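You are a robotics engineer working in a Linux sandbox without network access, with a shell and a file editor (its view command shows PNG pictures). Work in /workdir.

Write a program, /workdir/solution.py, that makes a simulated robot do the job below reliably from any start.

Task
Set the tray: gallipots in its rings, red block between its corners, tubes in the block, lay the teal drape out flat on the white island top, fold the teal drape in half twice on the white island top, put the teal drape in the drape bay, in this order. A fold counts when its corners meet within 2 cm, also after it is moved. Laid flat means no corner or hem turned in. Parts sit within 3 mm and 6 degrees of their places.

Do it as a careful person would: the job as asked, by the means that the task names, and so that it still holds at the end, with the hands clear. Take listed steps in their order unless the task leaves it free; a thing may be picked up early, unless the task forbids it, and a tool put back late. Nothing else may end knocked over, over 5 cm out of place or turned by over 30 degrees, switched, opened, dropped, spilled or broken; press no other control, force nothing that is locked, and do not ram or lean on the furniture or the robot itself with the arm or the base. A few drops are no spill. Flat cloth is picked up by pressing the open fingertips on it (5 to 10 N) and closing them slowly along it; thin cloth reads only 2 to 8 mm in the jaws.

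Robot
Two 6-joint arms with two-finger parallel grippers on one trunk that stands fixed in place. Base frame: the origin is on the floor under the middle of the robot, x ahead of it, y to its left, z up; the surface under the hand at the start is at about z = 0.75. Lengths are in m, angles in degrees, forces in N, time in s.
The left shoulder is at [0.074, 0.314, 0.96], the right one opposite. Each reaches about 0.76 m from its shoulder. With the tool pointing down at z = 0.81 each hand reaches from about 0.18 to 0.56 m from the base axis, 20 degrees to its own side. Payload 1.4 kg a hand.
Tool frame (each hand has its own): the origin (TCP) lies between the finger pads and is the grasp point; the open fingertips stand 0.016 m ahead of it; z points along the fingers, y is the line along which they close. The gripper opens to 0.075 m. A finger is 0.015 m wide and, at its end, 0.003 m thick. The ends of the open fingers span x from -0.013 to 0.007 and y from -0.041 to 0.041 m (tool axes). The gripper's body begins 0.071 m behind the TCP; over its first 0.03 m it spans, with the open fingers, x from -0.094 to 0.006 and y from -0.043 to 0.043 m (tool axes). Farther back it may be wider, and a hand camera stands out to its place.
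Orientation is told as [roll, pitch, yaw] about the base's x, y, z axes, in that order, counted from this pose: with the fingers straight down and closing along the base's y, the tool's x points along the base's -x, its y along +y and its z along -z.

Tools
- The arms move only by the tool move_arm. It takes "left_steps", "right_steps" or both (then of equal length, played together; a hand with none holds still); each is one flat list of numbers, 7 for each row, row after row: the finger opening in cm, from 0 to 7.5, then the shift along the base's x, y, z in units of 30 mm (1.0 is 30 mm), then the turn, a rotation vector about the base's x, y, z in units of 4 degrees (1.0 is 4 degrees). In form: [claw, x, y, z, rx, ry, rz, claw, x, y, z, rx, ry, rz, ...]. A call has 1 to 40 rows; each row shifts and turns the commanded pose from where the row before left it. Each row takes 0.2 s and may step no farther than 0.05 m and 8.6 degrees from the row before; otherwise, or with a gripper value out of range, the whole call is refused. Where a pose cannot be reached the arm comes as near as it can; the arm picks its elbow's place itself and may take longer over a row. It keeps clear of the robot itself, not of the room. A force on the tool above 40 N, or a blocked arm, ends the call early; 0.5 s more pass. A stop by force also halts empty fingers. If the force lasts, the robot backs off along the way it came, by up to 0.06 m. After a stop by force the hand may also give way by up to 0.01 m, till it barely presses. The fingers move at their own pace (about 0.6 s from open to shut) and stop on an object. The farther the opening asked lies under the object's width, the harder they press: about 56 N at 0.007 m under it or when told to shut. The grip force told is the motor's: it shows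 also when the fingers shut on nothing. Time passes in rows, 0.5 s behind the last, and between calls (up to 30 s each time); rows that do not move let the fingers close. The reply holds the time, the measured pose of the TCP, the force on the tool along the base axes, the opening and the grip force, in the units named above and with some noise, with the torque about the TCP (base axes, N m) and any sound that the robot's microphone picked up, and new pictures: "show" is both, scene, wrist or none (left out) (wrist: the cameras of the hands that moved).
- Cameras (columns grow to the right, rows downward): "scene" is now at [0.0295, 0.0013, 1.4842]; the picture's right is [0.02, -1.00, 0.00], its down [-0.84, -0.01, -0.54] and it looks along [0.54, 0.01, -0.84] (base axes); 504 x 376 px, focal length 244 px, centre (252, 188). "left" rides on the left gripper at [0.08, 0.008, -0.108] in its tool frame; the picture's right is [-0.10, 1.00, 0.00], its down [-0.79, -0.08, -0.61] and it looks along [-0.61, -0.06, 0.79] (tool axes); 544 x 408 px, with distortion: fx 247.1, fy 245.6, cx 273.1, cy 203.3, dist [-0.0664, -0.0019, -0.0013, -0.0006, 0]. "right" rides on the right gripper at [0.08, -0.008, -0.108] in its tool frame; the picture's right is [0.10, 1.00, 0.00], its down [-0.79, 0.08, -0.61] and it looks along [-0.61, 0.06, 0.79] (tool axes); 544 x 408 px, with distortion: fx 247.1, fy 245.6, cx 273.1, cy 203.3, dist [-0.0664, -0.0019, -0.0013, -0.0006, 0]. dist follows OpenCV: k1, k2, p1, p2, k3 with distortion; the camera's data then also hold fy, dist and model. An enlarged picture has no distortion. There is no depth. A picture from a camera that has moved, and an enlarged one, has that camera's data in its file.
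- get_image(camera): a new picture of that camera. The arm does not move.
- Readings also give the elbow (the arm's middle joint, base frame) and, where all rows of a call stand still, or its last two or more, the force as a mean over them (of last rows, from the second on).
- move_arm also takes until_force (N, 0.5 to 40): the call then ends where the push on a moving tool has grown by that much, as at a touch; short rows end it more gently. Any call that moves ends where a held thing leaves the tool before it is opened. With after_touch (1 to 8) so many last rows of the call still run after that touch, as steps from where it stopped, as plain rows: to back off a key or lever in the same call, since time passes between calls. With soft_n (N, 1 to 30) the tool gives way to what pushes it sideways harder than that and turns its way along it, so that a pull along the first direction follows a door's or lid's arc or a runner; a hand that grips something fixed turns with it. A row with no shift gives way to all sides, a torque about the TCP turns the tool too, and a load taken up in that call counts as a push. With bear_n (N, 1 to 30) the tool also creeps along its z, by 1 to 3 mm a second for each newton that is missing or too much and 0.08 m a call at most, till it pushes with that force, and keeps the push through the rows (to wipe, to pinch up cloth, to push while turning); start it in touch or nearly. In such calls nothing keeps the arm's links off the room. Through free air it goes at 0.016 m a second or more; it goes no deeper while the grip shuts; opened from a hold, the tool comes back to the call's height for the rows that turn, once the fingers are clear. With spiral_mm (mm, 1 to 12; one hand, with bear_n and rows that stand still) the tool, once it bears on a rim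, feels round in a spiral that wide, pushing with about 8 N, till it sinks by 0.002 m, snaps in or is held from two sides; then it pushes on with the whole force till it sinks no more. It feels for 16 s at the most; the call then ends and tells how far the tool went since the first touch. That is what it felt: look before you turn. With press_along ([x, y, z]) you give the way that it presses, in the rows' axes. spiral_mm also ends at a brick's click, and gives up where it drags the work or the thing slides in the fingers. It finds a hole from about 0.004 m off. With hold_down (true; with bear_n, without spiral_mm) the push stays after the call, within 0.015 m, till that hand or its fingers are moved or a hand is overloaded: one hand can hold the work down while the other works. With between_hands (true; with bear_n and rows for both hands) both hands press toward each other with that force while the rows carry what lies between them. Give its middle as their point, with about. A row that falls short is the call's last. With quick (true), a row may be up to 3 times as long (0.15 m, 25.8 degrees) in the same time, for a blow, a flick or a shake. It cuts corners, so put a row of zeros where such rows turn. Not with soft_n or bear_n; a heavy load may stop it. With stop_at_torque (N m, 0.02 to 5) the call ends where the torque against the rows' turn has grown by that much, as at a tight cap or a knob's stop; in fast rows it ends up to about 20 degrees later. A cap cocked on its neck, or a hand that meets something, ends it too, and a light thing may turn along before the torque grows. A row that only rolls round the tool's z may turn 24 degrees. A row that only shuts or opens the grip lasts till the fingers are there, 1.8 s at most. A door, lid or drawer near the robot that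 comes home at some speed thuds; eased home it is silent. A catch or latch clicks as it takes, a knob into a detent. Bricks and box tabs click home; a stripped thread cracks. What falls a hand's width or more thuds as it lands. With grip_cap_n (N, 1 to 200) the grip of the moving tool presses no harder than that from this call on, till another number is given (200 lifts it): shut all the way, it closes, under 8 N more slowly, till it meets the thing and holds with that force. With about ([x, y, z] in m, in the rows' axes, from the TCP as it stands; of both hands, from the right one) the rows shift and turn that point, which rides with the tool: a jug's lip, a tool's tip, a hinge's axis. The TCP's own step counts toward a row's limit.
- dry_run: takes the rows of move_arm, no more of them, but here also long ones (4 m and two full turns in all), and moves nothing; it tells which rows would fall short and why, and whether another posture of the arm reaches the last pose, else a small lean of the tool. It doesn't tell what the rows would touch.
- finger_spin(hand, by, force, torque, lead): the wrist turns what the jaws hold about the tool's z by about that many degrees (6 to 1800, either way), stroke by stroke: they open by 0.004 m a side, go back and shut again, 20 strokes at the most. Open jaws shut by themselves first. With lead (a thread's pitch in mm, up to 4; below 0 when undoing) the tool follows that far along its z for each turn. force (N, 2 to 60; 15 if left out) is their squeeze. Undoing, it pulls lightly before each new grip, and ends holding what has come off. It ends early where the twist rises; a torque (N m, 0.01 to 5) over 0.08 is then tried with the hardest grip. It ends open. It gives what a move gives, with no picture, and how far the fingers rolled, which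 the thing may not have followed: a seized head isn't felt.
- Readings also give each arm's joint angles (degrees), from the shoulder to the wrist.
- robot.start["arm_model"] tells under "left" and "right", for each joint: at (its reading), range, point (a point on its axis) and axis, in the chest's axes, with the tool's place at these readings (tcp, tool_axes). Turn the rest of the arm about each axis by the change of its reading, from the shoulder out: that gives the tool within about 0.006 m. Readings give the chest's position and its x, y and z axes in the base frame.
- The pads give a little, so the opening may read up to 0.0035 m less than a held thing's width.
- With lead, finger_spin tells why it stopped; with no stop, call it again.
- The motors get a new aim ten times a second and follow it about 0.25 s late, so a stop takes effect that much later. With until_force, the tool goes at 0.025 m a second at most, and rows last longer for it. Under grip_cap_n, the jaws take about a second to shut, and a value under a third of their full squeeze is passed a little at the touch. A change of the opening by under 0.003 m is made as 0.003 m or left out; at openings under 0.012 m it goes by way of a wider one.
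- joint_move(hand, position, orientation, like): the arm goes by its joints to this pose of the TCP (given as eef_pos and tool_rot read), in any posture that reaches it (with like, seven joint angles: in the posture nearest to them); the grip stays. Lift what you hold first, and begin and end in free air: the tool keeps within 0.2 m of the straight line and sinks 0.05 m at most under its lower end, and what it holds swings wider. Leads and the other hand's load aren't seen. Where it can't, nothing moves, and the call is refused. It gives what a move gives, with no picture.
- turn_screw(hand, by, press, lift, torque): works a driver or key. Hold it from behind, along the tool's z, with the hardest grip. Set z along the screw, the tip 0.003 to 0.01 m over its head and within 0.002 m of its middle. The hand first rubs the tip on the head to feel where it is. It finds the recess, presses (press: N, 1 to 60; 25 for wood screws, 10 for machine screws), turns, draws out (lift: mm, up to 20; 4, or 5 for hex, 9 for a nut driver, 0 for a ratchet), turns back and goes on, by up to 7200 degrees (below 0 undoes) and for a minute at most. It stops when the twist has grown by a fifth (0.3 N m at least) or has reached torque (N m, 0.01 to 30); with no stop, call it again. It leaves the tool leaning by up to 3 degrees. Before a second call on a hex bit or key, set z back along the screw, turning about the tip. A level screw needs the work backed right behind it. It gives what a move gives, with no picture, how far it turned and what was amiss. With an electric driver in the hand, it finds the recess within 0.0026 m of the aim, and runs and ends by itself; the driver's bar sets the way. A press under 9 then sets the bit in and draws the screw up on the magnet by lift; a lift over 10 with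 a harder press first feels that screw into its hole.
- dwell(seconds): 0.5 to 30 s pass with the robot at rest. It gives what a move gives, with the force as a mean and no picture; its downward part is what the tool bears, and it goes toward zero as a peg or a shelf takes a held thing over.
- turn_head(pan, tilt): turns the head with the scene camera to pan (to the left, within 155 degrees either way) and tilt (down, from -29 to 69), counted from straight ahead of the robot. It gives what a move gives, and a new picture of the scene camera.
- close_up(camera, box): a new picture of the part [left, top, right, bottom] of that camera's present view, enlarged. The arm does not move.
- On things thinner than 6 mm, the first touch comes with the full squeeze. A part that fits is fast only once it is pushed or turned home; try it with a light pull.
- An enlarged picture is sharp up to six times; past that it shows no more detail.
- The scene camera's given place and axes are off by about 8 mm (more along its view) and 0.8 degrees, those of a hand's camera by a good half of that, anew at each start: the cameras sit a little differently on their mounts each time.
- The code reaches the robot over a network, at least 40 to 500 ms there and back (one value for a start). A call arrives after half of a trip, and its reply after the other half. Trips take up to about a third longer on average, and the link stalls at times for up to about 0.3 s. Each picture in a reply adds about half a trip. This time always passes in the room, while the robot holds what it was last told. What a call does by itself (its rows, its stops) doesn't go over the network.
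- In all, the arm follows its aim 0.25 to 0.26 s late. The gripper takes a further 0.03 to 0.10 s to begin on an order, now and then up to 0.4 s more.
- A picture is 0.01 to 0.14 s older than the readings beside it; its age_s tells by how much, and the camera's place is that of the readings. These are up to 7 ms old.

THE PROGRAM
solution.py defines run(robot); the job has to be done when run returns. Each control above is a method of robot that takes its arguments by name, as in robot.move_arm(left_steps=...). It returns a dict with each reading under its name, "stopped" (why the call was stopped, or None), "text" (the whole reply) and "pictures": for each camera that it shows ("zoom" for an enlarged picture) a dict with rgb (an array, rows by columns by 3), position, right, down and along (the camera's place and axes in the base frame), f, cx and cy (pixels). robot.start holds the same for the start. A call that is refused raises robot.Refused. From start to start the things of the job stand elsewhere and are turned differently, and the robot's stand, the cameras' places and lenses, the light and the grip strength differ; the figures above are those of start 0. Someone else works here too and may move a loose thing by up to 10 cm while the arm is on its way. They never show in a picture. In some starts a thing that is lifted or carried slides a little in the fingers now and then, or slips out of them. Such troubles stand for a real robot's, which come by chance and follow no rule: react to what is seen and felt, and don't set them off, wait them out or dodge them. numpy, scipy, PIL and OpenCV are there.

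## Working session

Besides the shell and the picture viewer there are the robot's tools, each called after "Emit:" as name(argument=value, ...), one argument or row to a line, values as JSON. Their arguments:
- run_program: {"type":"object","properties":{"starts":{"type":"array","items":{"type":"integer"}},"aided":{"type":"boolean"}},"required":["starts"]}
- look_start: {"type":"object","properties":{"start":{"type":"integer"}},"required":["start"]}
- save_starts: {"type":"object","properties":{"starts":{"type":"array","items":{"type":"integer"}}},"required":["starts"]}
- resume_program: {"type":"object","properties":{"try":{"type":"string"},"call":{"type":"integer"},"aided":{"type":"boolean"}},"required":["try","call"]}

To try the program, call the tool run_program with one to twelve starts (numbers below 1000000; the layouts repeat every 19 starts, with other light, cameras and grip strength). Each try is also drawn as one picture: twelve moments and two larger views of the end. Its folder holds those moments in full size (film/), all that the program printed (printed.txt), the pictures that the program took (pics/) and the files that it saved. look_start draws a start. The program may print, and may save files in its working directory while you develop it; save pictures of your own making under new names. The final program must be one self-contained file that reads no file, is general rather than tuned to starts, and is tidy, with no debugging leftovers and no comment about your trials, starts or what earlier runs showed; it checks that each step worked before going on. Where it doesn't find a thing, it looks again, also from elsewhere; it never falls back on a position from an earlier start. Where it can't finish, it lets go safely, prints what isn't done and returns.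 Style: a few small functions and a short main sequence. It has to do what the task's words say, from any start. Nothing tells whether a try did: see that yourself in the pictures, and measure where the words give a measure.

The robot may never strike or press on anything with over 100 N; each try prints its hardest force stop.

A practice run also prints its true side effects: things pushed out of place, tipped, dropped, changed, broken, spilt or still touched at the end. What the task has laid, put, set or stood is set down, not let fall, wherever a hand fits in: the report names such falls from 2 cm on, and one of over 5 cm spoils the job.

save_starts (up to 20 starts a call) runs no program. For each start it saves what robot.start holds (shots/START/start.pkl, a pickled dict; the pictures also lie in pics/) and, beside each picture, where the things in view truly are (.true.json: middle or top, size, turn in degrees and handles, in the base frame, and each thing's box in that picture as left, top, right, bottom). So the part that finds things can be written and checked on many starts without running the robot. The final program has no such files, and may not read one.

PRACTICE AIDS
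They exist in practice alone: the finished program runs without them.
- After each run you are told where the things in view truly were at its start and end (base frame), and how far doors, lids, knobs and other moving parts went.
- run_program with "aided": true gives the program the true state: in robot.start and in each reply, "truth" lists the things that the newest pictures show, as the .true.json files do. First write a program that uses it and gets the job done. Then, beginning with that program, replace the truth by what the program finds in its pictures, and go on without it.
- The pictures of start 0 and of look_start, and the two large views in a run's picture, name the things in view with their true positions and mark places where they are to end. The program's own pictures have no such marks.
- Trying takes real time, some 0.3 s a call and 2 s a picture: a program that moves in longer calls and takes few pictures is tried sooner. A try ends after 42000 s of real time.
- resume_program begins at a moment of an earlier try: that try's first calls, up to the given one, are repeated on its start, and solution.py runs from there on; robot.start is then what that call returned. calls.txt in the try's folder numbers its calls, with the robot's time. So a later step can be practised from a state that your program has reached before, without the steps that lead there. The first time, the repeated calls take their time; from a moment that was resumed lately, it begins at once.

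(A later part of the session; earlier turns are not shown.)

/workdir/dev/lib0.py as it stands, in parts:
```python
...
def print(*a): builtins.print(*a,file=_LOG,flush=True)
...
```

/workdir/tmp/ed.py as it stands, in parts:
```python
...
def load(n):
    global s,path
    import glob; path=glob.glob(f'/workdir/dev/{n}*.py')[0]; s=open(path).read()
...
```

View /workdir/tmp/m.png

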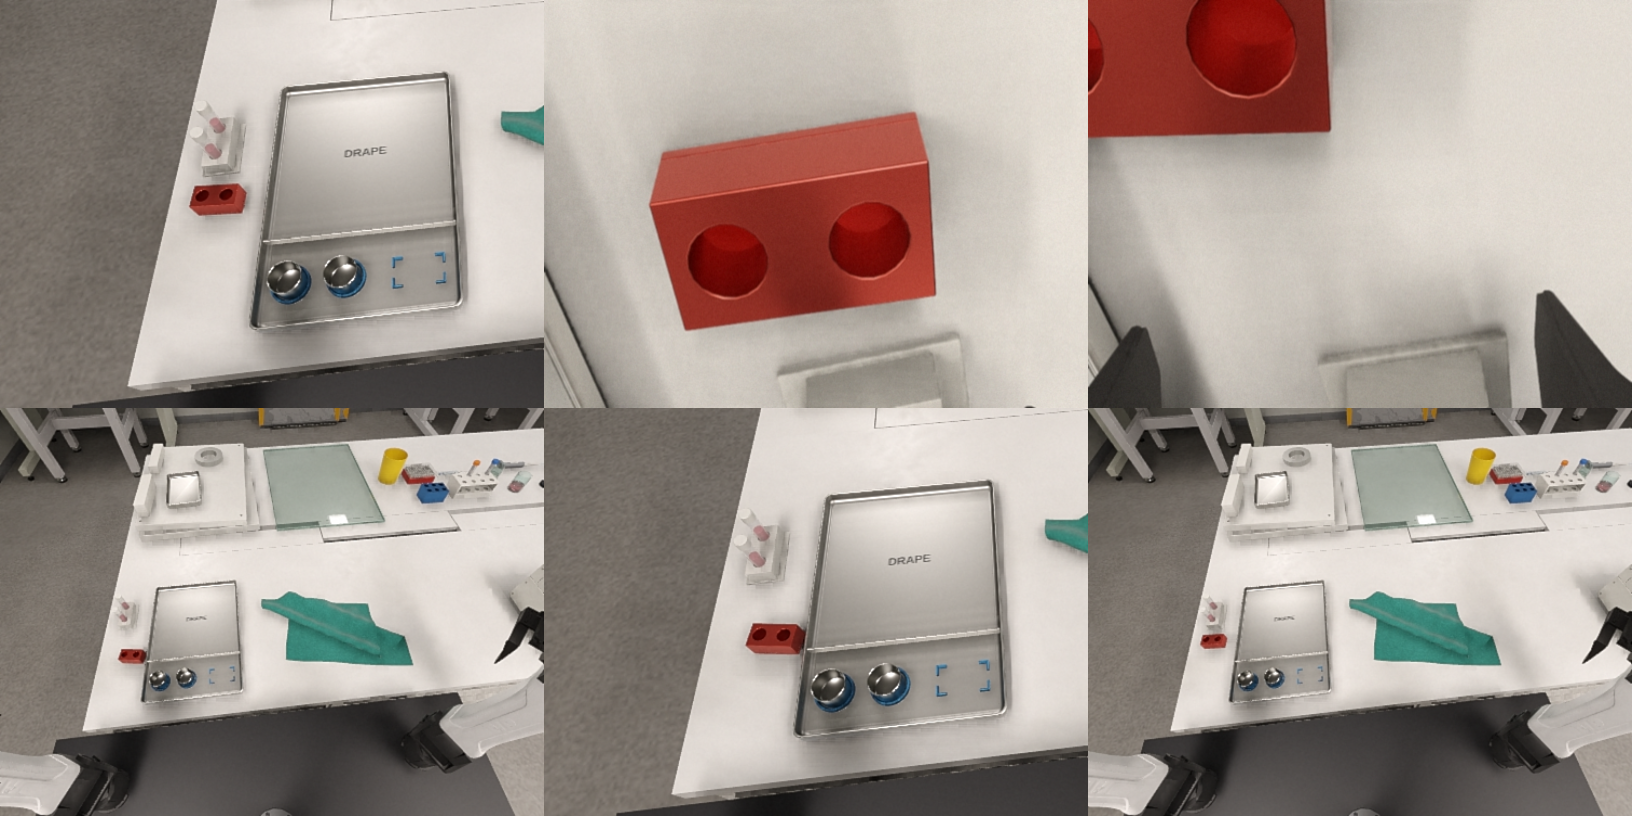

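```bash
cd /workdir && cat dev/p5_drape.py; cat dev/p6_main.py
```

```text
# ---------------------------------------------------------------- holding the drape by a hem

FINGER_END = 0.016
EMPTY = 0.0008                 # shut jaws that read less hold no cloth
TWO_LAYERS = (0.00205, 0.0036)  # what they read on two flat layers
BITE, BESIDE = 0.0365, 0.008   # a hem is taken with one finger so far inside it and one so far beside it
LEANS, ROLLS = np.arange(-36, 73, 6), np.arange(-42, 91, 6)
LOW_TILTS = [(lean, roll) for lean in range(0, 49, 6) for roll in (54, 48, 42)]


class Hold:
    """A hand's place on a hem, so far along it from a corner; `inward` points across the hem into the cloth."""

    def __init__(self, arm, corner, along, reach, inward, yaw=-90, lean=0):
        self.arm, self.corner, self.along, self.reach, self.inward = arm, corner, along, reach, inward
        self.yaw, self.lean, self.roll = yaw, lean, 0
        self.hem = self.start = corner    # the place as sighted, and where the fingers shut
        self.taken = 0                    # how far inside the hem they hold

    @property
    def tip(self):
        return placed(self.arm.pose, [0, 0, FINGER_END])

    def pose(self, tip, lean, roll):
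        """The tool's pose, leaning along the hem and rolled inwards about it, with the fingertips there."""
        unrolled = hand_pose(tip, heading(self.inward) + self.yaw, lean)
        axes = turn(np.cross(self.inward, UP) * np.radians(roll)) @ unrolled[:3, :3]
        return frame(tip - axes @ [0, 0, FINGER_END], axes)

    def place(self, corner):
        """Where the fingertips belong when the corner lies there."""
        return level(corner + (self.along + self.inward) * self.reach, TOP)

    def sight(self, view, doubt):
        """Finds the corner, and the hand's place on the hem, in a picture; tells whether both show."""
        points = teal_outline(view)
        corner = sight_corner(points, self.corner, self.along, self.inward, doubt) if self.reach else self.corner
        hem = None if corner is None else sight_hem(points, corner + self.along * self.reach, self.inward)
        if hem is not None:
            self.corner, self.hem = corner, level(hem, TOP)
        return hem is not None

    def ease(self, tips, roll, other, rolls=ROLLS, force=0):
        """The lean and roll nearest to the wanted ones that reach these places at ease beside the other arm."""
        best = (np.inf, None)
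        for cost, *tilt in sorted((1.5 * abs(a - self.lean) + abs(b - roll), a, b) for a in LEANS for b in rolls):
            if cost >= best[0]:
                break
            for tip in tips:
                cost += self.arm.strain(self.pose(tip, *tilt), other, force) / len(tips) if cost < best[0] else 0
            best = min(best, (cost, tilt), key=lambda option: option[0])
        if best[1] is None:
            raise Failed(f"the drape is out of the {self.arm.side} arm's reach")
        return best[1]


def look_at_hem(rig, hold, tilt):
    """Brings the hand over its place on the hem, and returns a picture that shows the corner."""
    arm = hold.arm
    for back, doubt in ((0.07, 0.04), (0.15, 0.12), (0.07, 0.04), (0.11, 0.04), (0.15, 0.04)):
        tip = level(hold.corner + hold.along * hold.reach + hold.inward * 0.01, TOP)
        away = unit(UP * 0.4 - hold.pose(tip, *hold.ease([tip], tilt, NO_BALLS))[:3, 2])
        over = tip + away * back
        rig.travel({arm: hold.pose(over, *hold.ease([tip + UP * 0.01, over], tilt, rig.hull_beside(arm)))})
        view = rig.look(arm)
        if hold.sight(view, doubt) and doubt < 0.05:
            return view
    raise Slipped("the drape's hem was not where it had been seen")


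def scoop(rig, hold):
    """Presses one fingertip on the cloth, and sweeps the hem up against it with the other."""
    arm, force = hold.arm, 10
    for bite in BITE + np.array([0, 0.003, 0.006, 0.009]):
        arm.opening = opening = bite + BESIDE
        widths = np.r_[np.arange(opening, 0.0115, -0.005), 0]
        tilts = np.degrees(0.0006 / np.maximum(widths, 0.02))
        view, aim = look_at_hem(rig, hold, tilts[0]), bite + 0.0015
        for excess in np.arange(0.002, 0.009, 0.001):
            tip = hold.hem + hold.inward * (aim - opening / 2)
            lean, _ = hold.ease([tip, tip + hold.inward * opening / 2], tilts[0], rig.hull_beside(arm), tilts[:1], force)
            lower = rig.press(arm, hold.pose(tip, lean, tilts[0]), force)
            view.refresh()
            hold.sight(view, 0.04)
            off = (hold.tip - hold.hem) @ hold.inward + opening / 2 - bite
            log('NOTE press', arm.side, round(lower, 4), 'lean', lean, 'off', round(off, 4), 'J3', round(np.degrees(arm.angles[2])))
            if abs(lower) < 0.004 and -0.0015 < off < excess:
                break
            aim -= np.clip(off / 2, -0.002, 0.002) * (abs(lower) < 0.004)
        inner = level(hold.tip + hold.inward * opening / 2, TOP)
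        poses = [hold.pose(inner - hold.inward * max(width, 0.003) / 2, lean, tilt) for width, tilt in zip(widths, tilts)]
        if rig.play({arm: arm.aims(poses[1:], -force * UP)}, {arm: widths[1:]}):
            rig.grip([arm], 0)
        poses = [shifted(pose, UP * 0.012) for pose in poses]
        rig.move({arm: poses[-1:]}, speed=0.05, learn=False)
        hold.taken = (inner - hold.hem) @ hold.inward
        log('NOTE scoop', arm.side, arm.width, 'taken', round(hold.taken, 4), 'reach', round((inner - hold.corner) @ hold.along, 4))
        if arm.width > EMPTY:
            hold.reach, hold.start, hold.lean = (inner - hold.corner) @ hold.along, inner, lean
            return
        rig.play({arm: arm.aims(poses[::-1], np.zeros(3))}, {arm: widths[::-1]})
        rig.move({arm: [shifted(poses[0], UP * 0.04)]})
    raise Failed("the drape's hem could not be picked up")


def gather(rig, hold, slant):
    """Sets a fingertip on the table on either side of a corner, and shuts them on all its layers."""
    arm, force = hold.arm, 9
    for hold.reach in hold.reach + np.array([0, 0.003, 0.006]):
        arm.opening, hold.lean = min(OPEN, 3 * hold.reach + 0.028), 6
        view, hold.lean = look_at_hem(rig, hold, 0), slant
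        for _ in range(4):
            lean, _ = hold.ease([hold.place(hold.corner)], 0, rig.hull_beside(arm), [0], force)
            lower = rig.press(arm, hold.pose(hold.place(hold.corner), lean, 0), force)
            view.refresh()
            hold.sight(view, 0.04)
            if max(abs(lower), apart(hold.tip, hold.place(hold.corner))) < 0.004:
                break
        pose, hold.start = hold.pose(level(hold.tip, TOP), lean, 0), level(hold.tip, TOP)
        widths = np.r_[np.arange(arm.opening - 0.008, 0.0115, -0.008), 0]
        if rig.play({arm: arm.aims([pose] * len(widths), -force * UP)}, {arm: widths}):
            rig.grip([arm], 0)
        log('NOTE key gather', arm.side[0], arm.width, 'lean', lean, ((hold.tip - hold.corner) @ np.c_[hold.inward, hold.along] * 1000).round())
        taken = (hold.tip - hold.corner) @ (hold.inward + hold.along) / 2
        rig.move({arm: [shifted(pose, UP * 0.012)]}, speed=0.05, learn=False)
        if arm.width > EMPTY:
            hold.reach, hold.taken, hold.lean = taken, taken, lean
            return
        rig.grip([arm], OPEN)
        rig.move({arm: [shifted(pose, UP * 0.05)]})
    raise Failed("the drape's corner could not be picked up")


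def lower_finger(hold, tilt, along, inward, up, opening=OPEN):
    """The pose of the rolled hand that has its lower fingertip so far along, inwards and up from the corner."""
    across = hold.inward * np.cos(np.radians(tilt[1])) + UP * np.sin(np.radians(tilt[1]))
    tip = level(hold.corner, TOP + up) + hold.along * along + hold.inward * inward
    return hold.pose(tip + across * (opening / 2 + 0.003), *tilt)


def easiest_tilt(rig, hold, steps):
    """The least strain with which the lower finger takes these steps, and the lean and roll for it."""
    other = rig.hull_beside(hold.arm) - [0, 0, 0, 0.008]
    return min((max(hold.arm.strain(lower_finger(hold, tilt, *step), other) for step in steps)
                + 0.1 * abs(tilt[0] - 24) - tilt[1], tilt) for tilt in LOW_TILTS)


def face_corner(rig, hold, last_step):
    """Sets the lower finger on the top in front of the corner, and finds the corner from there."""
    arm, points, beside = hold.arm, survey_drape(rig), (0.01, -0.028)
    arm.opening, hold.corner = OPEN, points[(points @ (hold.along + hold.inward)).argmin()]
    _, tilt = easiest_tilt(rig, hold, [(*beside, 0), last_step])
    log('PEEK', _N[0]); log('NOTE trace', arm.side[0], tilt, mm(hold.corner[:2]))
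    rig.travel({arm: lower_finger(hold, tilt, *beside, 0.05)})
    rig.feel_top(arm, lower_finger(hold, tilt, *beside, 0), 4)
    seen = sight_corner(teal_outline(rig.look(arm)), hold.corner, hold.along, hold.inward, 0.05)
    hold.corner = hold.corner if seen is None else seen


def slip_under(rig, hold, holder, depth, space):
    """Slides the lower finger under the hem beside the hand that holds it up; tells whether cloth covers it now."""
    arm, (far, aside) = hold.arm, (holder.tip - hold.corner) @ np.c_[hold.along, hold.inward]
    stroke, ways = np.array([(0, -0.042, 0.022), (0, -0.016, 0.018), (0, -0.011, 0.002), (-0.055, depth - 0.012, 0)]), []
    for along in far - space - np.array([0, 0.006, 0.015, 0.025, 0.035]):
        hem = (aside - holder.taken) * along / far
        steps, entry = stroke + (along, hem, 0), hold.corner + hold.along * along + hold.inward * hem
        strain, tilt = easiest_tilt(rig, hold, steps)
        ways.append((strain - 2000 * along, tilt, steps, level(entry, TOP + 0.008)))
    _, tilt, steps, guess = min(ways, key=lambda way: way[0])
    hold.lean, hold.roll = tilt
    log('NOTE trace in', mm([far, aside, far - steps[0][0]]), tilt)
    if rig.move({arm: [shifted(arm.pose, UP * 0.015), lower_finger(hold, tilt, *steps[0])]}, 0.08):
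        return False
    hem = sight_hem(teal_outline(rig.look(arm), guess[2]), guess, hold.inward, 0.04)
    log('PEEKB', _N[0]); log('NOTE key hem', None if hem is None else mm((hem - guess) @ hold.inward))
    poses = [shifted(lower_finger(hold, tilt, *step), 0 if hem is None else hem - guess) for step in steps]
    if rig.move({arm: poses[1:3]}, 0.06):
        return False
    log(TRUTH and log('PEEKS', rig.look(holder.arm).n) or None); log(TRUTH and log('PEEKD', rig.look(arm).n) or None)
    if rig.move({arm: poses[2:]}, 0.05, -0.6 * UP):
        return False
    view = rig.look(arm)
    log('PEEKE', _N[0])
    finger = [[(0, np.copysign(y, -arm.pose[2, 1]), 0.008) for y in np.linspace(0.035, 0.045, 11)]]
    return view.sample(teal_mask(view).astype(np.float32), placed(arm.pose, finger)).min() > 0.5


def raised(hold, height):
    """Where a hand holds its corner up so that the hem runs taut to the other corner."""
    return hold.start + (hold.inward + hold.along / 3) * height ** 2 / 0.2 + UP * height


def run_to_corner(rig, hold, holder, steps):
    """Runs the lower finger along under the hem, slackens it and shuts the jaws; tells whether they hold two layers."""
    arm, (_, tilt) = hold.arm, easiest_tilt(rig, hold, [steps[0], steps[-1]])
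    halfway = lower_finger(hold, np.mean([tilt, (hold.lean, hold.roll)], 0), 0.06, steps[0][1] + 0.006, 0.001)
    poses, (hold.lean, hold.roll) = [lower_finger(hold, tilt, *step) for step in steps], tilt
    if rig.move({arm: [halfway, poses[0]]}, speed=0.05, push=-1.5 * UP):
        return False
    log(TRUTH and log('PEEKC', rig.look(arm).n) or None)
    carry(rig, {holder: [holder.tip + holder.along * V('give', 0.01) - UP * V('sink', 0.008)]}, speed=0.05)
    if rig.play({arm: arm.aims(poses, np.zeros(3))}, {arm: [step[3] for step in steps]}):
        rig.grip([arm], 0)
    log('NOTE key traced', arm.side[0], arm.width); peek(rig, arm); pairs(rig, 't')
    return TWO_LAYERS[0] < arm.width < TWO_LAYERS[1]


def take_corner(rig, hold, holder, lift, space):
    """Takes a corner by its faces; the other hand holds the hem up so high, and so far from where the finger enters."""
    for height, depth in ((lift, 0.028), (lift + 0.004, 0.032)):
        steps = [(0.02, depth, 0.007 * (1 - width / OPEN), width) for width in (*np.arange(OPEN, 0.012, -0.01), 0)]
        carry(rig, {holder: [raised(holder, height)]}, speed=0.08)
        face_corner(rig, hold, steps[-1])
        if slip_under(rig, hold, holder, depth, space) and run_to_corner(rig, hold, holder, steps):
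            hold.reach, hold.taken, hold.start = 0.023, 0.014, level(hold.tip, TOP)
            return
        log('NOTE key missed')
        hold.arm.opening = max(hold.arm.opening, 0.02)
        way_out = np.array([[0, 0.005], [0.045, 0.01], [0.045, 0.07]]) @ [-hold.inward, UP]
        carry(rig, {hold: hold.tip + way_out}, speed=0.06)
        rest(rig, [hold.arm])
    raise Slipped("the drape's corner could not be taken between the fingers")


def carry(rig, ways, tilts=None, speed=0.12, push=(0, 0, 0)):
    """Takes the fingertips of each hold through its points, all in step; tilts holds yaw, lean and roll for each."""
    last, paths = {hold: hold.tip for hold in ways}, {hold.arm: [] for hold in ways}
    hulls = {arm: arm.hull(arm.angles + arm.offsets) for arm in rig.arms}
    for index, ends in enumerate(zip(*ways.values())):
        count = int(max(np.linalg.norm(end - last[hold]) for hold, end in zip(ways, ends)) / (0.6 * speed)) + 1
        for hold, tilt in zip(ways, np.broadcast_to(tilts[index], (2, 3)) if tilts else []):
            hold.yaw, hold.lean, hold.roll = tilt
        for tips in np.linspace(list(last.values()), ends, count + 1)[1:]:
            for hold, tip in zip(ways, tips):
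                arm, other = hold.arm, hulls[rig.other(hold.arm)]
                pose = hold.pose(tip, *hold.ease([tip], hold.roll, other))
                paths[arm].append(pose)
                hulls[arm] = arm.hull(arm.solve(pose)[0] + arm.offsets)
        last = dict(zip(ways, ends))
    if rig.move(paths, speed=speed, push=push) or any(hold.arm.opening == 0 and hold.arm.width < EMPTY for hold in ways):
        raise Slipped("the drape slipped out of the fingers")


def settle_tips(rig, ends):
    for _ in range(2):
        off = {hold: [end] for hold, end in ends.items() if np.linalg.norm(end - hold.tip) > 0.0015}
        if off:
            carry(rig, off)


def let_go(rig, ends, opening=0.06, stroke=()):
    """Opens the fingers at these places just over the top, so that the hem unrolls, and withdraws by way of a stroke."""
    settle_tips(rig, ends)
    log(note_release(rig, ends))
    arms = [hold.arm for hold in ends]
    rig.grip(arms, opening, round(opening / 0.02))
    way = np.array([*stroke, (0.03, 0.09)] if stroke else [(0, 0.06), (0, 0.11)])
    carry(rig, {hold: level(hold.tip, TOP) + way @ [hold.inward, UP] for hold in ends}, speed=0.06 if stroke else 0.12)
    rest(rig, arms)


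def rest(rig, arms):
    for arm in arms[::-1]:
        rig.travel({arm: rest_pose(arm)})


# ---------------------------------------------------------------- sliding the drape under the fingertips
< truncated lines 270-357 >
...)
        points = survey_drape(rig)
        log('PEEK', _N[0]); corners(); log('NOTE key blunt', np.array(blunt_corners(points)).astype(int))
        if has_size(points, FLAT, 0.013) and not any(blunt_corners(points)):
            return
    raise Failed("the drape would not lie flat")


def far_corner(view, hold, guess, doubts):
    """The corner that lies across the cloth from this hold, as near to the guess as it shows; or None."""
    points = teal_outline(view)
    sightings = [sight_corner(points, guess, hold.along, -hold.inward, doubt) for doubt in doubts]
    return next((corner for corner in sightings if corner is not None), None)


def near_holds(rig, reach, yaw=-90):
    left, right, far_right, far_left = four_corners(survey_drape(rig))
    way = unit(far_left + far_right - left - right)
    across = np.cross(way, UP)
    return [Hold(*place, reach, way, yaw) for place in zip(rig.arms, (left, right), (across, -across))]


class Fold:
    """Two held corners on their way to the free ones; leads tell how far aside and short of these to let go."""

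    def __init__(self, rig, holds, length, leads):
        self.rig, self.holds, self.leads, self.way = rig, holds, leads, holds[0].inward
        self.length, self.taken = length, np.mean([hold.taken for hold in holds])
        self.half = length / 2 - 0.018 - self.taken
        self.free, self.unseen = {}, set(holds)

    def draw_up(self, far, tilts):
        """Lifts the held corners till the free ones are drawn to this distance from the robot."""
        near = np.mean([hold.corner[0] for hold in self.holds])
        ahead, high = 0.25 - near - self.taken, self.length + 0.325 - self.taken - far
        rise = np.array([[0, 0.06], [ahead, self.half], [ahead, high], [ahead + 0.03, self.half]]) @ [self.way, UP]
        carry(self.rig, {hold: hold.start + hold.along * 0.003 + rise for hold in self.holds}, tilts)
        self.free = {hold: hold.corner + self.way * (far - near) for hold in self.holds}
        self.look()

    def sight(self, hold, view, doubts=(0.06, 0.1)):
        """Looks for the corner on which this hold is to land; one that has not been seen yet is taken to move with it."""
        corner = far_corner(view, hold, self.free[hold], doubts)
        log(note_free(hold, corner, self.free))
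        if corner is not None:
            self.unseen, shift = self.unseen - {hold}, corner - self.free[hold]
            for other in self.unseen | {hold}:
                self.free[other] = self.free[other] + shift

    def ends(self, height):
        return {hold: level(self.free[hold], TOP + height)
                + hold.along * (hold.reach + aside) - self.way * (hold.taken + short)
                for hold, (aside, short) in zip(self.holds, self.leads)}

    def close_in(self, stages, tilts=None):
        """Takes the hands through places so far short of their ends and so high."""
        path = np.array(stages) @ [-self.way, UP]
        carry(self.rig, {hold: end + path for hold, end in self.ends(0).items()}, tilts, 0.09)

    def look(self):
        for hold in self.holds[::-1]:
            self.sight(hold, self.rig.look(hold.arm))
        log(peek_held(self))

    def lay_over(self, *stages):
        for stage in stages:
            self.close_in([self.half * np.array(stage)])
            self.look()

    def feel(self):
        """Touches the lower half with each hand, to learn how high the hands really are."""
        for hold in self.holds:
            pose = hold.arm.pose
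            self.rig.feel_top(hold.arm, shifted(pose, UP * (TOP + 0.006 - hold.tip[2])), 4)
            self.rig.move({hold.arm: [pose]}, speed=0.05, learn=False)

    def home_in(self, height):
        """Lands by the right hand's sight of the loose corners, anew from above if far off; returns the hands' ends."""
        descent = [*self.half * np.array([(0.7, 0.9), (0.33, 0.5)]), (0.022, 0.035)]
        right, stages = self.holds[1], descent[-1:]
        for tries_left in range(3, -1, -1):
            self.close_in([*stages, (0, height)])
            points = teal_outline(self.rig.look(right.arm))
            points = points[apart(points, self.free[right]) < 0.055]
            if not len(points):
                break
            corner, lean = points[(points @ (right.along - self.way / 2)).argmin()], right.arm.pose[:3, 2] @ right.along
            end = corner + right.along * (0.0105 + 0.035 * lean) - self.way * (0.036 - 0.018 * lean)
            shift, off = level(end - self.ends(0)[right], 0), apart(end, right.tip)
            self.free = {hold: corner + shift for hold, corner in self.free.items()}
            log('NOTE key home', mm(end - right.tip)[:2])
            if off < 0.004:
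                break
            stages = descent if off > 0.008 and tries_left > 1 else []
        return self.ends(height)


def check_size(rig, sides, play, fault):
    if not has_size(survey_drape(rig), sides, play):
        raise Failed(fault)


def flip_hem(rig, spot, way, clear):
    """Pins the cloth with one fingertip, and opens the other one along it to push a turned hem over."""
    arm, force, widths = rig.left if spot[1] > -0.08 else rig.right, 7, np.linspace(0.015, OPEN, 13)
    hold, tilts = Hold(arm, spot, np.cross(way, UP), 0, way), np.degrees(clear / widths)
    lean, _ = hold.ease([spot, spot + way * 0.06], tilts[-1], rig.hull_beside(arm), tilts[-1:], force)
    poses = [hold.pose(level(spot, CLOTH) + way * width / 2, lean, tilt) for width, tilt in zip(widths, tilts)]
    arm.opening = widths[0]
    rig.travel({arm: shifted(poses[0], UP * 0.04)})
    rig.feel_top(arm, poses[0], force)
    rig.play({arm: arm.aims(poses[1:], -force * UP)}, {arm: widths[1:]})
    log(TRUTH and log('PEEKL', rig.look(arm).n) or None)
    way_out = np.array([[0, 0.007], [0.02, 0.009], [0.02, 0.05]]) @ [way, UP]
    carry(rig, {hold: level(hold.tip, CLOTH) + way_out}, speed=0.05)
    rest(rig, [arm])


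def unroll_hem(rig):
    """Turns the hem of the folded drape's upper half out, wherever it has stayed turned back."""
    for share, clear in ((30, 0.0015), (85, 0.0008), (50, 0.0003), (15, 0), (70, -0.0005), (30, -0.001), (None, None)):
        view, points = picture_drape(rig)
        corners = four_corners(points)
        lip, way = turned_hem(view, corners), unit([-1, -1, 1, 1] @ corners)
        if not len(lip):
            return
        log('NOTE key lip', len(lip)); log('PEEK', _N[0]); pairs(None, 'key')
        if share:
            asides, backs = ((lip - corners[3]) @ np.c_[np.cross(way, UP), -way]).T
            aside = np.percentile(asides, share, method="nearest")
            back = np.percentile(backs[np.abs(asides - aside) < 0.02], 85) + 0.028
            spot = corners[3] + np.cross(way, UP) * np.clip(aside, 0.025, DRAPE[1] - 0.025) - way * back
            flip_hem(rig, spot, way, clear)
    raise Failed("the drape's hem stays turned back")


def fold_once(rig, tray):
    holds = near_holds(rig, 0.015)
    for hold in holds[::-1]:
        scoop(rig, hold)
    fold = Fold(rig, holds, DRAPE[0], V('leads1', [(0.001, 0.013), (0.006, -0.0025)]))
    fold.draw_up(max(0.46, tray[0, 3] + 0.145), [(-90, 0, 0)] * 4)
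    fold.lay_over((0.5, 0.7), (0.27, 0.5))
    fold.close_in([(0.02, 0.047), (0, 0.027)], [[(-90, 30, roll), (-90, 0, roll)] for roll in (-18, -30)])
    let_go(rig, fold.ends(0.027))
    unroll_hem(rig)
    check_size(rig, DRAPE / [2, 1], 0.025, "the corners of the first fold do not meet")


def left_bound(tray):
    """How far to the left the folded drape may swing, well clear of the tray and within both hands' reach."""
    return placed(tray, TRAY_RIM)[:, 1].min() / 3 - 0.035


def turn_strip(rig, tray):
    """Turns the folded drape to the right by a quarter, sliding it under the fingertips of both hands."""
    corners = four_corners(survey_drape(rig))
    turned = heading(max([[1, -1, -1, 1], [-1, -1, 1, 1]] @ corners, key=np.linalg.norm)) - 90
    knots = np.add(V('knots', [[0.42, -0.235, -30], [0.445, -0.215, -60], [0.455, -0.165, -94]]), [0, left_bound(tray), 0])
    knots = np.vstack([[*corners.mean(0)[:2], turned], knots[[*(knots[:2, 2] < turned), True]]])
    path = np.vstack([knots[0], *(np.linspace(a, b, 4)[1:] for a, b in zip(knots, knots[1:]))])
    lefts, rights = np.swapaxes([placed(upright(level(place, CLOTH), place[2]), V('spots', [[-0.075, 0.075, 0], [0.01, -0.128, 0]]))
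                                 for place in path], 0, 1)
    left = touch_cloth(rig, rig.left, lefts[0], 4, 0.004, V('left_yaw', -18), roll=V('left_roll', 24))
    right = touch_cloth(rig, rig.right, rights[0], 4, 0.004, V('turn_yaw', 75), lean=12)
    tilts = [[(left.yaw + angle * V('follow', 1.25), 0, V('left_roll', 24)), (right.yaw + angle, 12, 0)] for angle in path[1:, 2] - path[0, 2]]
    carry(rig, {left: lefts[1:], right: rights[1:]}, tilts, V('turn_speed', 0.08), -4 * UP)
    lift_fingers(rig, [left, right])
    rest(rig, rig.arms)


def make_room(rig, tray):
    """Slides the turned strip away, so that both hands fit in at its near end."""
    corners = four_corners(survey_drape(rig))
    shift = [min(0.43, tray[0, 3] + 0.11) - corners[:2, 0].min(), left_bound(tray) - 0.085 - corners[0, 1], 0]
    slide_cloth(rig, rig.right, corners.mean(0) - [0, 0.016, 0], shift)
    rest(rig, [rig.right])
    draw_out(rig, rig.right, four_corners(survey_drape(rig))[:3], STRIP[1], [0.06, 0.045], 0.05)
    check_size(rig, STRIP, 0.04, "the first fold came apart as the drape was turned")


def take_end(rig):
    """Takes both corners at the near end of the strip by their faces: each hand holds the end up for the other."""
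    holds = left, right = near_holds(rig, 0.012, -45)
    corners, right.yaw = [hold.corner for hold in holds], 90
    gather(rig, left, V('slant', 30))
    carry(rig, {left: [raised(left, height) for height in (0.02, 0.035, 0.046)]},
          [(-55, 42, 0), (-72, 48, 0), (-90, 60, -12)], 0.1)
    take_corner(rig, right, left, V('lift', 0.045), V('space', 0.026))
    carry(rig, {left: [raised(left, 0.035), raised(left, 0.012) - left.inward * 0.012],
                right: [raised(right, 0.025), raised(right, 0.04)]},
          [[(-70, 36, 0), (90, 36, 30)], [(-45, 30, 0), (90, 54, 0)]], 0.08)
    let_go(rig, {left: left.tip}, 0.05)
    log(pairs(rig, 'g'))
    left.yaw = -90
    take_corner(rig, left, right, 0.044, 0.042)
    left.reach = max(0.036, apart(*corners) - right.reach - apart(left.tip, right.tip) - 0.022)
    log('NOTE key reach', mm([left.reach, apart(*corners), apart(left.tip, right.tip)]))
    for hold, corner in zip(holds, corners):
        hold.corner, hold.start = corner, hold.place(corner)
    return holds


def fold_again(rig, tray):
    make_room(rig, tray)
    tilts = [[(-90, 24, roll), (90, 24, roll)] for roll in (24, 0, 0, 0, -24, -36)]
    fold = Fold(rig, take_end(rig), DRAPE[1], V('leads2', [(0.003, 0.023), (0.002, 0.012)]))
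    fold.draw_up(0.46, tilts[:4])
    log(None); BOX[0] = fold.free[fold.holds[1]] + [[0.07, 0.25, 0], [-0.19, -0.08, 0]]
    fold.lay_over((0.54, 0.7), (0.33, 0.5))
    fold.close_in([(0.022, 0.035), (0.012, 0.018)], tilts[4:])
    fold.feel()
    fold.lay_over((0.33, 0.5))
    let_go(rig, fold.home_in(0.018), 0.04, [(0.02, 0.022), (0.035, 0.037)])
    log('PEEKZ', rig.zoom(BOX.pop()).n); BOX.append(None)
    check_size(rig, DRAPE[::-1] / 2, 0.032, "the corners of the second fold do not meet")


def press_crease(rig):
    """Presses the open fingertips on the crease, all along it."""
    points = survey_drape(rig)
    left, right = four_corners(points)[:2]
    along, last = unit(right - left), apart(left, right) - OPEN - 0.016
    for start in (0, 0.025, 0.05, last):
        spot = left + along * (start + OPEN / 2 + 0.008)
        edge = sight_hem(points, spot, np.cross(UP, along))
        spot = (spot if edge is None else edge) + np.cross(UP, along) * 0.008
        lift_fingers(rig, [touch_cloth(rig, rig.right, spot, 8, opening=OPEN, yaw=heading(along) + 90)])
    rest(rig, [rig.right])


def stow(rig, tray):
    """Slides the packet beside the bay, and draws it over the rim by the corner where its creases meet."""
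    press_crease(rig)
    corners = four_corners(survey_drape(rig))
    log(pairs(None, 'key p', FOUR))
    slide_cloth(rig, rig.right, corners.mean(0), level(placed(tray, BAY + [-0.01, -0.2, 0]), CLOTH) - corners[0])
    rest(rig, [rig.right])
    hold = near_holds(rig, V('stow_reach', 0.014), -45)[0]
    log(pairs(None, 'key s', FOUR))
    gather(rig, hold, 42)
    log(pairs(rig, 'key h', FOUR))
    path = placed(tray, BAY + [[0.035, -0.19, 0.04], [0.07, -0.125, 0.05], [0.045, -0.02, 0.04], [0.005, 0.058, 0.03],
                               [-0.073, V('bay_y', 0.089), 0.014]])
    carry(rig, {hold: path}, [(yaw, 24, 0) for yaw in (-58, -78, -74, -65, -54)], 0.08)
    log(pairs(rig, 'key c', FOUR))
    let_go(rig, {hold: path[-1]})
    points = placed(np.linalg.inv(tray), survey_drape(rig)) - BAY
    log('NOTE key bay', mm(points.min(0)[:2]), mm(points.max(0)[:2])); pairs(None, 'key b', FOUR)
    if np.abs(points[:, :2]).max() > BAY_HALF + 0.025:
        raise Failed("the drape does not lie within its bay")


# ---------------------------------------------------------------- the job

def set_down(rig):
    holding = [arm for arm in rig.arms if arm.opening == 0 and arm.width > EMPTY]
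    if holding:
        ends = {arm: [shifted(arm.pose, UP * min(0, TOP + 0.028 - arm.point[2]))] for arm in holding}
        rig.move(ends, 0.06, until_force=15)
        rig.grip(holding, min(OPEN, holding[0].width + 0.04), 2)


def clear_hands(rig):
    """Sets down whatever the hands hold, and takes them clear."""
    for step in (lambda: set_down(rig), lambda: withdraw(rig, rig.right), lambda: withdraw(rig, rig.left)):
        try:
            step()
        except (Failed, rig.robot.Refused):
            for arm in rig.arms:
                arm.aim = arm.angles


JOB = [("set the tray", set_tray),
       ("lay the drape out flat", lay_flat),
       ("fold the drape in half", fold_once),
       ("turn it for the second fold", turn_strip),
       ("fold it in half again", fold_again),
       ("put the drape in its bay", stow)]


def attempt(rig, tray, step):
    """Takes a step, and begins it anew with clear hands if something gets away."""
    for _ in range(2):
        try:
            return step(rig, tray)
        except Slipped:
            log('NOTE key RETRY', sys.exc_info()[1])
            clear_hands(rig)
    return step(rig, tray)


def run(robot):
    rig, to_do = Rig(robot), list(JOB)
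    try:
        tray = get_bearings(rig)
        while to_do:
            attempt(rig, tray, to_do[0][1])
            log(stage(rig, tray, to_do[0][1].__name__))
            del to_do[0]
    except (Failed, robot.Refused) as trouble:
        log(failed())
        clear_hands(rig)
        print(f"Stopped because {trouble}. Not done: {', '.join(name for name, _ in to_do)}.")
```

```bash
cd /workdir && cat tmp/ed.py; cat tmp/fin.py; tail -15 tmp/fin_more.py; cat b.sh f.sh r.sh; cat dev/e44.py dev/e45.py; python3 - <<'E'
import pickle,glob
s=pickle.load(open(sorted(glob.glob('shots/*/start.pkl'))[0],'rb'))
print(s['arm_model']['left']['range'])
E
```

```text
import re
def load(n):
    global s,path
    import glob; path=glob.glob(f'/workdir/dev/{n}*.py')[0]; s=open(path).read()
def save(): open(path,'w').write(s)
def rep(a,b):
    global s
    assert s.count(a)==1,(s.count(a),a)
    s=s.replace(a,b); save()
def cut(name,new=''):
    global s
    m=re.search(rf'^def {name}\(.*?(?=^[^\s]|\Z)',s[:],re.S|re.M); s=s[:m.start()]+(new.strip('\n')+'\n\n\n' if new else '')+s[m.end():]; save()
# final corner sets of unaided tries (mm)
F={
138:[[636,141,757],[633,138,758],[625,136,761],[633,142,755]],
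139:[[603,124,756],[609,128,756],[598,126,760],[605,128,755]],
140:[[618,129,757],[623,120,756],[616,126,761],[616,131,755]],
141:[[583,101,757],[584,103,758],[576,100,760],[579,96,755]],
142:[[566,-13,756],[568,-15,757],[559,-15,760],[563,-15,755]],
143:[[600,17,756],[607,5,755],[597,10,762],[596,23,755]],
144:[[559,129,762],[577,144,756],[562,139,761],[568,136,755]],
145:[[566,133,760],[560,152,758],[558,138,774],[563,132,755]],
146:[[566,119,756],[568,118,757],[557,119,760],[568,128,755]],
147:[[562,-20,757],[567,-15,757],[556,-21,761],[566,-16,755]],
148:[[567,-14,757],[573,1,758],[561,-18,758],[562,-18,755]],
149:[[539,66,756],[554,55,755],[543,57,759],[532,65,755]],
}
import numpy as np,sys
exec(open('/workdir/tmp/fin_more.py').read())
for k,c in F.items():
    if k<int(sys.argv[1]): continue
    c=np.array(c,float); d=lambda i,j:round(np.linalg.norm(c[i]-c[j]))
    print(k,'AD',d(0,3),'BC',d(1,2),'| AB',d(0,1),'DC',d(2,3),'| AC',d(0,2),'BD',d(1,3),' A-D',(c[0]-c[3])[:2],'B-C',(c[1]-c[2])[:2],'C-D',(c[2]-c[3])[:2])
#!/bin/bash
# development build: parts + debug hooks + experiment
cd /workdir; cat dev/p[0-9]_*.py dev/dbg.py "$@" > solution.py; python3 -m py_compile solution.py && python3 tmp/undef.py solution.py && date
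#!/bin/bash
# final build: parts without the development hooks
cd /workdir; python3 - <<'PY'
import re,glob
s=''.join(open(f).read() for f in sorted(glob.glob('dev/p[0-9]_*.py')))
s=re.sub(r'^ *log\(.*\n','',s,flags=re.M)
s=re.sub(r"\bV\('\w+', ((?:[^()]|\([^()]*\))*)\)",r'\1',s)
s=re.sub(r'\n{4,}','\n\n\n',s)
open('solution.py','w').write(s)
PY
python3 -m py_compile solution.py && python3 tmp/undef.py solution.py x; wc solution.py
#!/bin/bash
# resume build: r.sh 065_2:fold1,065_0:46 files...
cd /workdir; python3 - "$1" <<'PY'
import sys,base64,pickle,re,glob,numpy as np
L=[]
for item in sys.argv[1].split(','):
    r,d=item.split(':'); r=r.replace('_','_start')
    if d.isdigit():
        v=pickle.load(open(f'runs/{r}/view_{int(d):03d}.pkl','rb')); casts={}
        for f in sorted(glob.glob(f'runs/{r}/view_*.pkl')):
            w=pickle.load(open(f,'rb')); casts[w['side'] or 'scene']=w['cast']
            if len(casts)==3: break
        o=v['state'][0]['obstacles']; x=o[72,:3]-o[0,:3]; x/=np.linalg.norm(x); T=np.eye(4); T[:3,:3]=np.c_[x,np.cross([0,0,1],x),[0,0,1]]; T[:3,3]=o[0,:3]-T[:3,:3]@[-0.057,0.13,0.010]
        st=dict(arms=v['state'],head=v['head'],casts=casts,n=int(d),tray=T)
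    else: st=pickle.load(open(f'runs/{r}/{d}.pkl','rb'))
    st['name']=d; st['run']=r
    m=re.search(rf"^{st['n']} ([0-9.]+)",open(f'runs/{r}/calls.txt').read(),re.M); st['time']=float(m.group(1)) if m else 0
    L.append(base64.b64encode(pickle.dumps(st))); print(r,d,'call',st['n'],st['time'])
open('tmp/state.py','w').write(f'STATE={L!r}\n')
PY
shift; ./b.sh tmp/state.py "$@"
@guarded
def run(robot):
    log('NOTE key V',len(P)); main(robot)
JOB[0]=('x',set_tubes); P['play']=0.04
@guarded
def run(robot):
    log('NOTE key V',len(P)); main(robot)
[[-148.0, 173.0], [-88.0, 118.0], [0.0, 0.0], [2.0, 175.0], [-88.0, 88.0], [2.0, 178.0], [-118.0, 118.0]]
```

```bash
cd /workdir && sed -n 268,360p dev/p5_drape.py; cat dev/dbg.py | head -150; cat dev/d0.py | head -80
```

```text
# ---------------------------------------------------------------- sliding the drape under the fingertips

def touch_cloth(rig, arm, point, force, opening=0.012, yaw=None, lean=0, roll=0):
    """Presses the fingertips on the cloth, rolled away from the shoulder by so much, and returns the hand's place."""
    tip, bearing = level(point, CLOTH), arm.bearing(point)
    hold = Hold(arm, tip, toward(bearing + 90), 0, toward(bearing), 0 if yaw is None else yaw - bearing, lean)
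    pose = hold.pose(tip, *hold.ease([tip, tip + UP * 0.04], roll, rig.hull_beside(arm), [roll], force))
    arm.opening = opening
    rig.travel({arm: shifted(pose, UP * 0.04)})
    rig.feel_top(arm, pose, force)
    return hold


def lift_fingers(rig, holds):
    carry(rig, {hold: hold.tip + np.outer([0.012, 0.045], UP) for hold in holds}, speed=0.08)


def slide_cloth(rig, arm, point, shift):
    """Presses the fingertips on the cloth and slides it along."""
    hold = touch_cloth(rig, arm, point, 5)
    end, way = hold.tip + shift, unit(shift)
    for lead in (0, 1, 1):
        short = (end - hold.tip) @ way
        if short > 0.002:
            carry(rig, {hold: [end + way * short * lead]}, speed=0.04, push=5 * (0.5 * way - UP))
    lift_fingers(rig, [hold])


# ---------------------------------------------------------------- spreading, folding and stowing the drape

def within_reach(rig):
    """The ends of the drape's near hem, after they have been pushed clear of the robot."""
    for _ in range(3):
        left, right = near_hem(survey_drape(rig))
        across = unit(left - right)
        ends = [(rig.left, left, -across), (rig.right, right, across)]
        close = [(arm, end, along) for arm, end, along in ends if end[0] < 0.258]
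        for arm, end, along in close:
            slide_cloth(rig, arm, end + np.cross(across, UP) * 0.05 + along * 0.05, toward(0) * (0.28 - end[0]))
            rest(rig, [arm])
        if not close:
            return left, right
    raise Failed("the drape's hem lies too near the robot")


def spread(rig, tray):
    """Lifts the drape by its near hem till it hangs free, swings it out and lays it down towards the robot."""
    left, right = within_reach(rig)
    across = unit(left - right)
    inward = np.cross(across, UP)
    holds = [Hold(rig.left, left, -across, 0.015, inward), Hold(rig.right, right, across, 0.015, inward)]
    for hold in holds:
        scoop(rig, hold)
    high = DRAPE[0] - holds[0].taken + V('clear', 0.045)
    carry(rig, {hold: [hold.start + inward * 0.1 + UP * 0.17, hold.start + inward * 0.12 + UP * high] for hold in holds},
          [(-90, 0, 20), (-90, 0, 60)])
    rim = placed(tray, TRAY_RIM).min(0)
    corner = level([max(0.262, rim[0] - 0.017), rim[1] - 0.037], TOP)
    span, run = DRAPE[1] + 0.006 - holds[0].reach - holds[1].reach, 0.625 - corner[0]
    for hold in holds:
        hold.inward, hold.lean = toward(0), 0
    ends = {hold: corner + [hold.taken, -holds[0].reach - aside, 0] for hold, aside in zip(holds, (0, span))}
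    carry(rig, {hold: [end + [run - 0.135, 0, high]] for hold, end in ends.items()}, [(-90, 0, 75)])
    rig.call("dwell", seconds=1.5)
    log(hang(rig))
    path = np.array([[run, 0, high], [run, 0, high - V('drop', 0.026)], [run, 0, high - 0.07], [run - 0.025, 0, run - 0.025],
                     [0.2, 0, 0.225], [0.04, 0, 0.07]])
    tilts = [(-90, 0, roll) for roll in (75, 75, 75, 70, 45, 36)]
    carry(rig, {hold: end + path for hold, end in ends.items()}, tilts, speed=0.23)
    ends = {hold: end + [0.006, 0, 0.028] for hold, end in ends.items()}
    carry(rig, {hold: [end] for hold, end in ends.items()}, speed=0.08)
    let_go(rig, ends)


def draw_out(rig, arm, corners, length, inset, farthest):
    """Draws the second of three corners away from the first if a ridge keeps their side short of its length."""
    inwards, short = unit(corners[::2] - corners[1]), length - apart(*corners[:2])
    if short > 0.012:
        log('NOTE key draw', arm.side[0], mm(short))
        slide_cloth(rig, arm, corners[1] + inset @ inwards, -inwards[0] * min(short - 0.004, farthest))
        rest(rig, [arm])


def lay_flat(rig, tray):
    for _ in range(4):
        spread(rig, tray)
        ends = four_corners(survey_drape(rig))
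        for arm, order in zip(rig.arms, ([3, 0, 1], [2, 1, 0])):
            draw_out(rig, arm, ends[order], FLAT[0], [0.015, 0.025], 0.01)
        points = survey_drape(rig)
        log('PEEK', _N[0]); corners(); log('NOTE key blunt', np.array(blunt_corners(points)).astype(int))
        if has_size(points, FLAT, 0.013) and not any(blunt_corners(points)):

# ---- development only
import builtins, pickle, time, sys
np.set_printoptions(precision=4,suppress=True,linewidth=200)
_LOG=open("log.txt","w")
def log(*a):
    if a[0] is not None: builtins.print(*a,file=_LOG,flush=True)
QUALITY=[]
def quality(spare): QUALITY[:] = np.round(spare).astype(int).tolist()
TRUTH={}
_call=Rig.call
_N=[0]
_T=[time.process_time()]
def call(self,tool,**kw):
    cpu=time.process_time()-_T[0]
    r=_call(self,tool,**kw); _N[0]+=1; _T[0]=time.process_time()
    if r.get('truth'):
        names={t['name'] for t in r['truth']}
        for n in names: TRUTH[n]=[t for t in r['truth'] if t['name']==n]
    s=f"#{_N[0]} {tool} t={r.get('time')}"+(f" cpu={cpu:.1f}" if cpu>1 else '')
    for a in self.arms:
        if a.side+'_steps' in kw:
            e=''
            if hasattr(a,'goal'): e='err '+str(((a.forward(a.angles)[0]-a.forward(a.goal)[0])[:3,3]*1000).round(1))+str(np.degrees(a.angles-a.goal).round(1))
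            s+=f" | {a.side[0]} n={len(kw[a.side+'_steps'])//7} at {a.point} {e} F{a.force} w={a.width} g={r[a.side+'_grasp_force']}"
    s+=' '+str({k:v for k,v in kw.items() if not k.endswith('_steps')} or '')
    extra=[l for l in r['text'].split('\n') if not l.startswith(('time','left_','right_','chest','head','left joints','right joints')) and 'times; it has' not in l]
    log(s,*extra)
    return r
Rig.call=call
_view=Rig.view
VIEWS=[]
def view(self,picture,arm=None):
    v=_view(self,picture,arm); v.n=_N[0]
    pickle.dump(dict(n=_N[0],picture={k:x for k,x in picture.items()},pose=v.pose,side=arm and arm.side,tool=arm.pose if arm else None,width=arm.width if arm else None,arms=[a.pose for a in self.arms],state=[{k:x for k,x in a.__dict__.items()} for a in self.arms],head=self.head_errors,cast=self.casts[arm.side if arm else 'scene'],truth=dict(TRUTH)),open(f'view_{_N[0]:03d}.pkl','wb'))
    return v
Rig.view=view
def dump(rig,name,**extra):
    pickle.dump(dict(arms=[{k:v for k,v in a.__dict__.items()} for a in rig.arms],head=rig.head_errors,casts=rig.casts,eyes=[(rig.eyes[a][0].pose,rig.eyes[a][0].lens,rig.eyes[a][0].dist,rig.eyes[a][0].size,rig.eyes[a][1]) for a in rig.arms],n=_N[0],**extra),open(name+'.pkl','wb'))
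    log('DUMP',name,'at call',_N[0])
def drape_truth(rig):
    t=TRUTH.get('teal drape')
    if t: log('DRAPE',{k:v for k,v in t[0].items() if k not in('name','corners')}); return np.array(t[0]['own_corners'])

def restore(robot):
    import base64
    sts=[pickle.loads(base64.b64decode(x)) for x in STATE]
    st=min(sts,key=lambda st:sum(np.abs(np.radians(robot.start[d['side']+'_joint angles'])[JOINTS]-d['angles']).sum() for d in st['arms'])+abs(st['time']-robot.start['time'])*(0.01 if st['time'] else 0))
    rig=Rig.__new__(Rig); rig.robot=robot; rig.arms=[]
    for d in st['arms']:
        a=Arm.__new__(Arm); a.obstacles=np.zeros((0,4)); a.__dict__.update(d); rig.arms.append(a)
    rig.left,rig.right=rig.arms; rig.head_errors=st['head']; _N[0]=st['n']
    rig.casts=st.get('casts') or {c:np.ones(3) for c in('scene','left','right')}
    rig.eyes={}
    for a,e in zip(rig.arms,st.get('eyes',[None,None])):
        if e is None: rig.eyes[a]=(rig.look(a),a.pose); continue
        v=View.__new__(View); v.pose,v.lens,v.dist,v.size=e[:4]; rig.eyes[a]=(v,e[4])
    rig.look()
    return rig,st
def corners(rig=None):
    if not TRUTH: return np.zeros((4,3))
    if rig: rig.look()
    t=TRUTH['teal drape'][0]; c=np.array(t['own_corners'])
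    log('DRAPE',(c[:,:3]*1000).round().astype(int).tolist(),{k:v for k,v in t.items() if k not in('name','corners','own_corners','box','centre','size')})
    return c
def snap(rig,pts=None):
    c=corners(rig) if pts is None else pts
    m=np.array(TRUTH['teal drape'][0]['centre']); pts=np.vstack([c,m])
    return rig.zoom(np.vstack([pts+[0.06,0.06,0],pts-[0.06,0.06,0]]))

_clear=Rig.clearance
def clearance(self,aims):
    c=_clear(self,aims)
    if c<0.03: log('NOTE key clearance',round(c,3))
    for a,L in aims.items():
        ob=min(ball_gap(a.hull(q+a.offsets),a.obstacles[a.obstacles[:,2]>TOP+0.015]) for q in L)
        if ob<0.004: log('NOTE key obstacle',a.side[0],round(ob,3),_N[0]+1)
    return c
Rig.clearance=clearance
def again(rig,hold,free):
    v=rig.look(hold.arm); log('PEEKF',v.n)
    c=sight_corner(teal_outline(v), free[hold], hold.along, -hold.inward, 0.03)
    return None if c is None else mm((c-free[hold])[:2])
FREE=[None]; BOX=[None]; P={}
def V(name,default): return P.get(name,default)
NAMES={GALLIPOT:'steel gallipot',BLOCK:'red tube block',TUBE:'flushing tube'}
def check(part,tray,pose):
    if not TRUTH: return
    O=level(np.array(TRUTH['transfer tray'][0]['centre'])+[-0.1277,-0.0012,0],FLOOR); c=placed(np.linalg.inv(tray)@pose,UP*part.size[2]/2)
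    if part is TUBE: O=np.array(TRUTH['red tube block'][0]['centre'])-UP*0.014-CORNERS
    t=min(TRUTH[NAMES[part]],key=lambda t:np.linalg.norm(t['centre']-O-c))
    log('NOTE    true-est',((t['centre']-O-c)*1000).round(1),'tilt',t['tilt'])
def failed():
    import traceback; e=sys.exc_info()[1]; log('NOTE FAILED',repr(e),[(fr.name,fr.lineno) for fr in traceback.extract_tb(e.__traceback__)])
def guarded(f):
    def run(robot):
        try: f(robot)
        except Exception: failed()
    return run
def mm(v): return (np.asarray(v)*1000).round().astype(int).tolist()
FOUR=((0,3),(1,3),(2,3)); TWO=((0,3),(1,2))
def pairs(rig,name,ps=TWO):
    if not TRUTH: return
    c=corners(rig); log('NOTE',name,[mm(c[a]-c[b]) for a,b in ps],'max',int(1000*max(np.linalg.norm(c[a]-c[b]) for a,b in (ps if len(ps)==2 else [(i,j) for i in range(4) for j in range(i)]))))
def note_free(hold,corner,free):
    if not TRUTH: return
    c=np.array(TRUTH['teal drape'][0]['own_corners']); true=c[np.linalg.norm(c-free[hold],axis=1).argmin()]
    log('NOTE free',hold.arm.side,None if corner is None else (mm((corner-free[hold])[:2]),mm((corner-true)[:2])))
def note_release(rig,ends):
    if TRUTH: corners(rig)
    f=FREE[0]; FREE[0]=None
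    if BOX[0] is not None: log('PEEKM', rig.zoom(BOX[0]).n); log('PEEKR', rig.look(rig.right).n)
    log('NOTE release',[(mm(h.tip-(f[h] if f else 0)),'took',mm([h.taken,h.reach]),'z',h.arm.pose[:3,2].round(2).tolist(),'y',h.arm.pose[:3,1].round(2).tolist()) for h in ends])
def peek(rig,arm):
    if TRUTH: log('PEEKW',rig.zoom(placed(arm.pose,[[0,0.06,0.05],[0,-0.06,0.05],[0,0,-0.03]]),arm).n)
def hang(rig):
    if TRUTH:
        c=corners(rig); m=c[:2].mean(0); log('NOTE key hang',mm(c[:2,2]-TOP),'C',mm(c[2]-level(c[1],TOP)),'D',mm(c[3]-level(c[0],TOP))); log('PEEKH',_N[0])
def stage(rig,tray,name):
    name='turned' if name=='turn_strip' else name
    ps=dict(lay_flat=((0,1),(3,2)),fold_once=TWO,turned=TWO,fold_again=FOUR,fold_strip=FOUR,stow=FOUR).get(name)
    if ps:
        if name=='stow': survey_drape(rig)
        if name!='lay_flat': log('PEEK',_N[0])
        pairs(None,name,ps)
    dump(rig,name,tray=tray)
def set_tubes(rig,tray):
    for arm in rig.arms: arm.obstacles = np.vstack([rim_balls(tray), *(part.balls(tray @ frame(place)) for part, place in PLACES)]) + [0, 0, 0, 0.003]
def resumed(robot):
    rig,st=restore(robot); return rig,st['tray'],st['name']
def chain(rig,tray,*steps):
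    for f in steps: f(rig,tray); stage(rig,tray,f.__name__)
LAYOUTS={0: [0.434, -0.245], 1: [0.413, -0.225], 2: [0.353, -0.274], 3: [0.429, -0.178], 4: [0.443, -0.259], 5: [0.461, -0.187], 6: [0.432, -0.176], 7: [0.428, -0.198], 8: [0.418, -0.247], 9: [0.462, -0.344], 10: [0.485, -0.261], 11: [0.469, -0.171], 12: [0.436, -0.18], 13: [0.36, -0.146], 14: [0.379, -0.332], 15: [0.414, -0.339], 16: [0.407, -0.274], 17: [0.376, -0.252], 18: [0.411, -0.253]}
def layout(robot):
    c=np.array([t for t in robot.start['truth'] if t['name']=='teal drape'][0]['centre'][:2])
    return min(LAYOUTS,key=lambda k:np.linalg.norm(c-LAYOUTS[k]))
main=run; run=guarded(main)
def peek_held(fold):
    h=fold.holds[1]
    if fold.length<0.4: log('PEEKG',fold.rig.zoom(h.tip+np.outer([-0.06,0.06],[1,1,0])).n)
```

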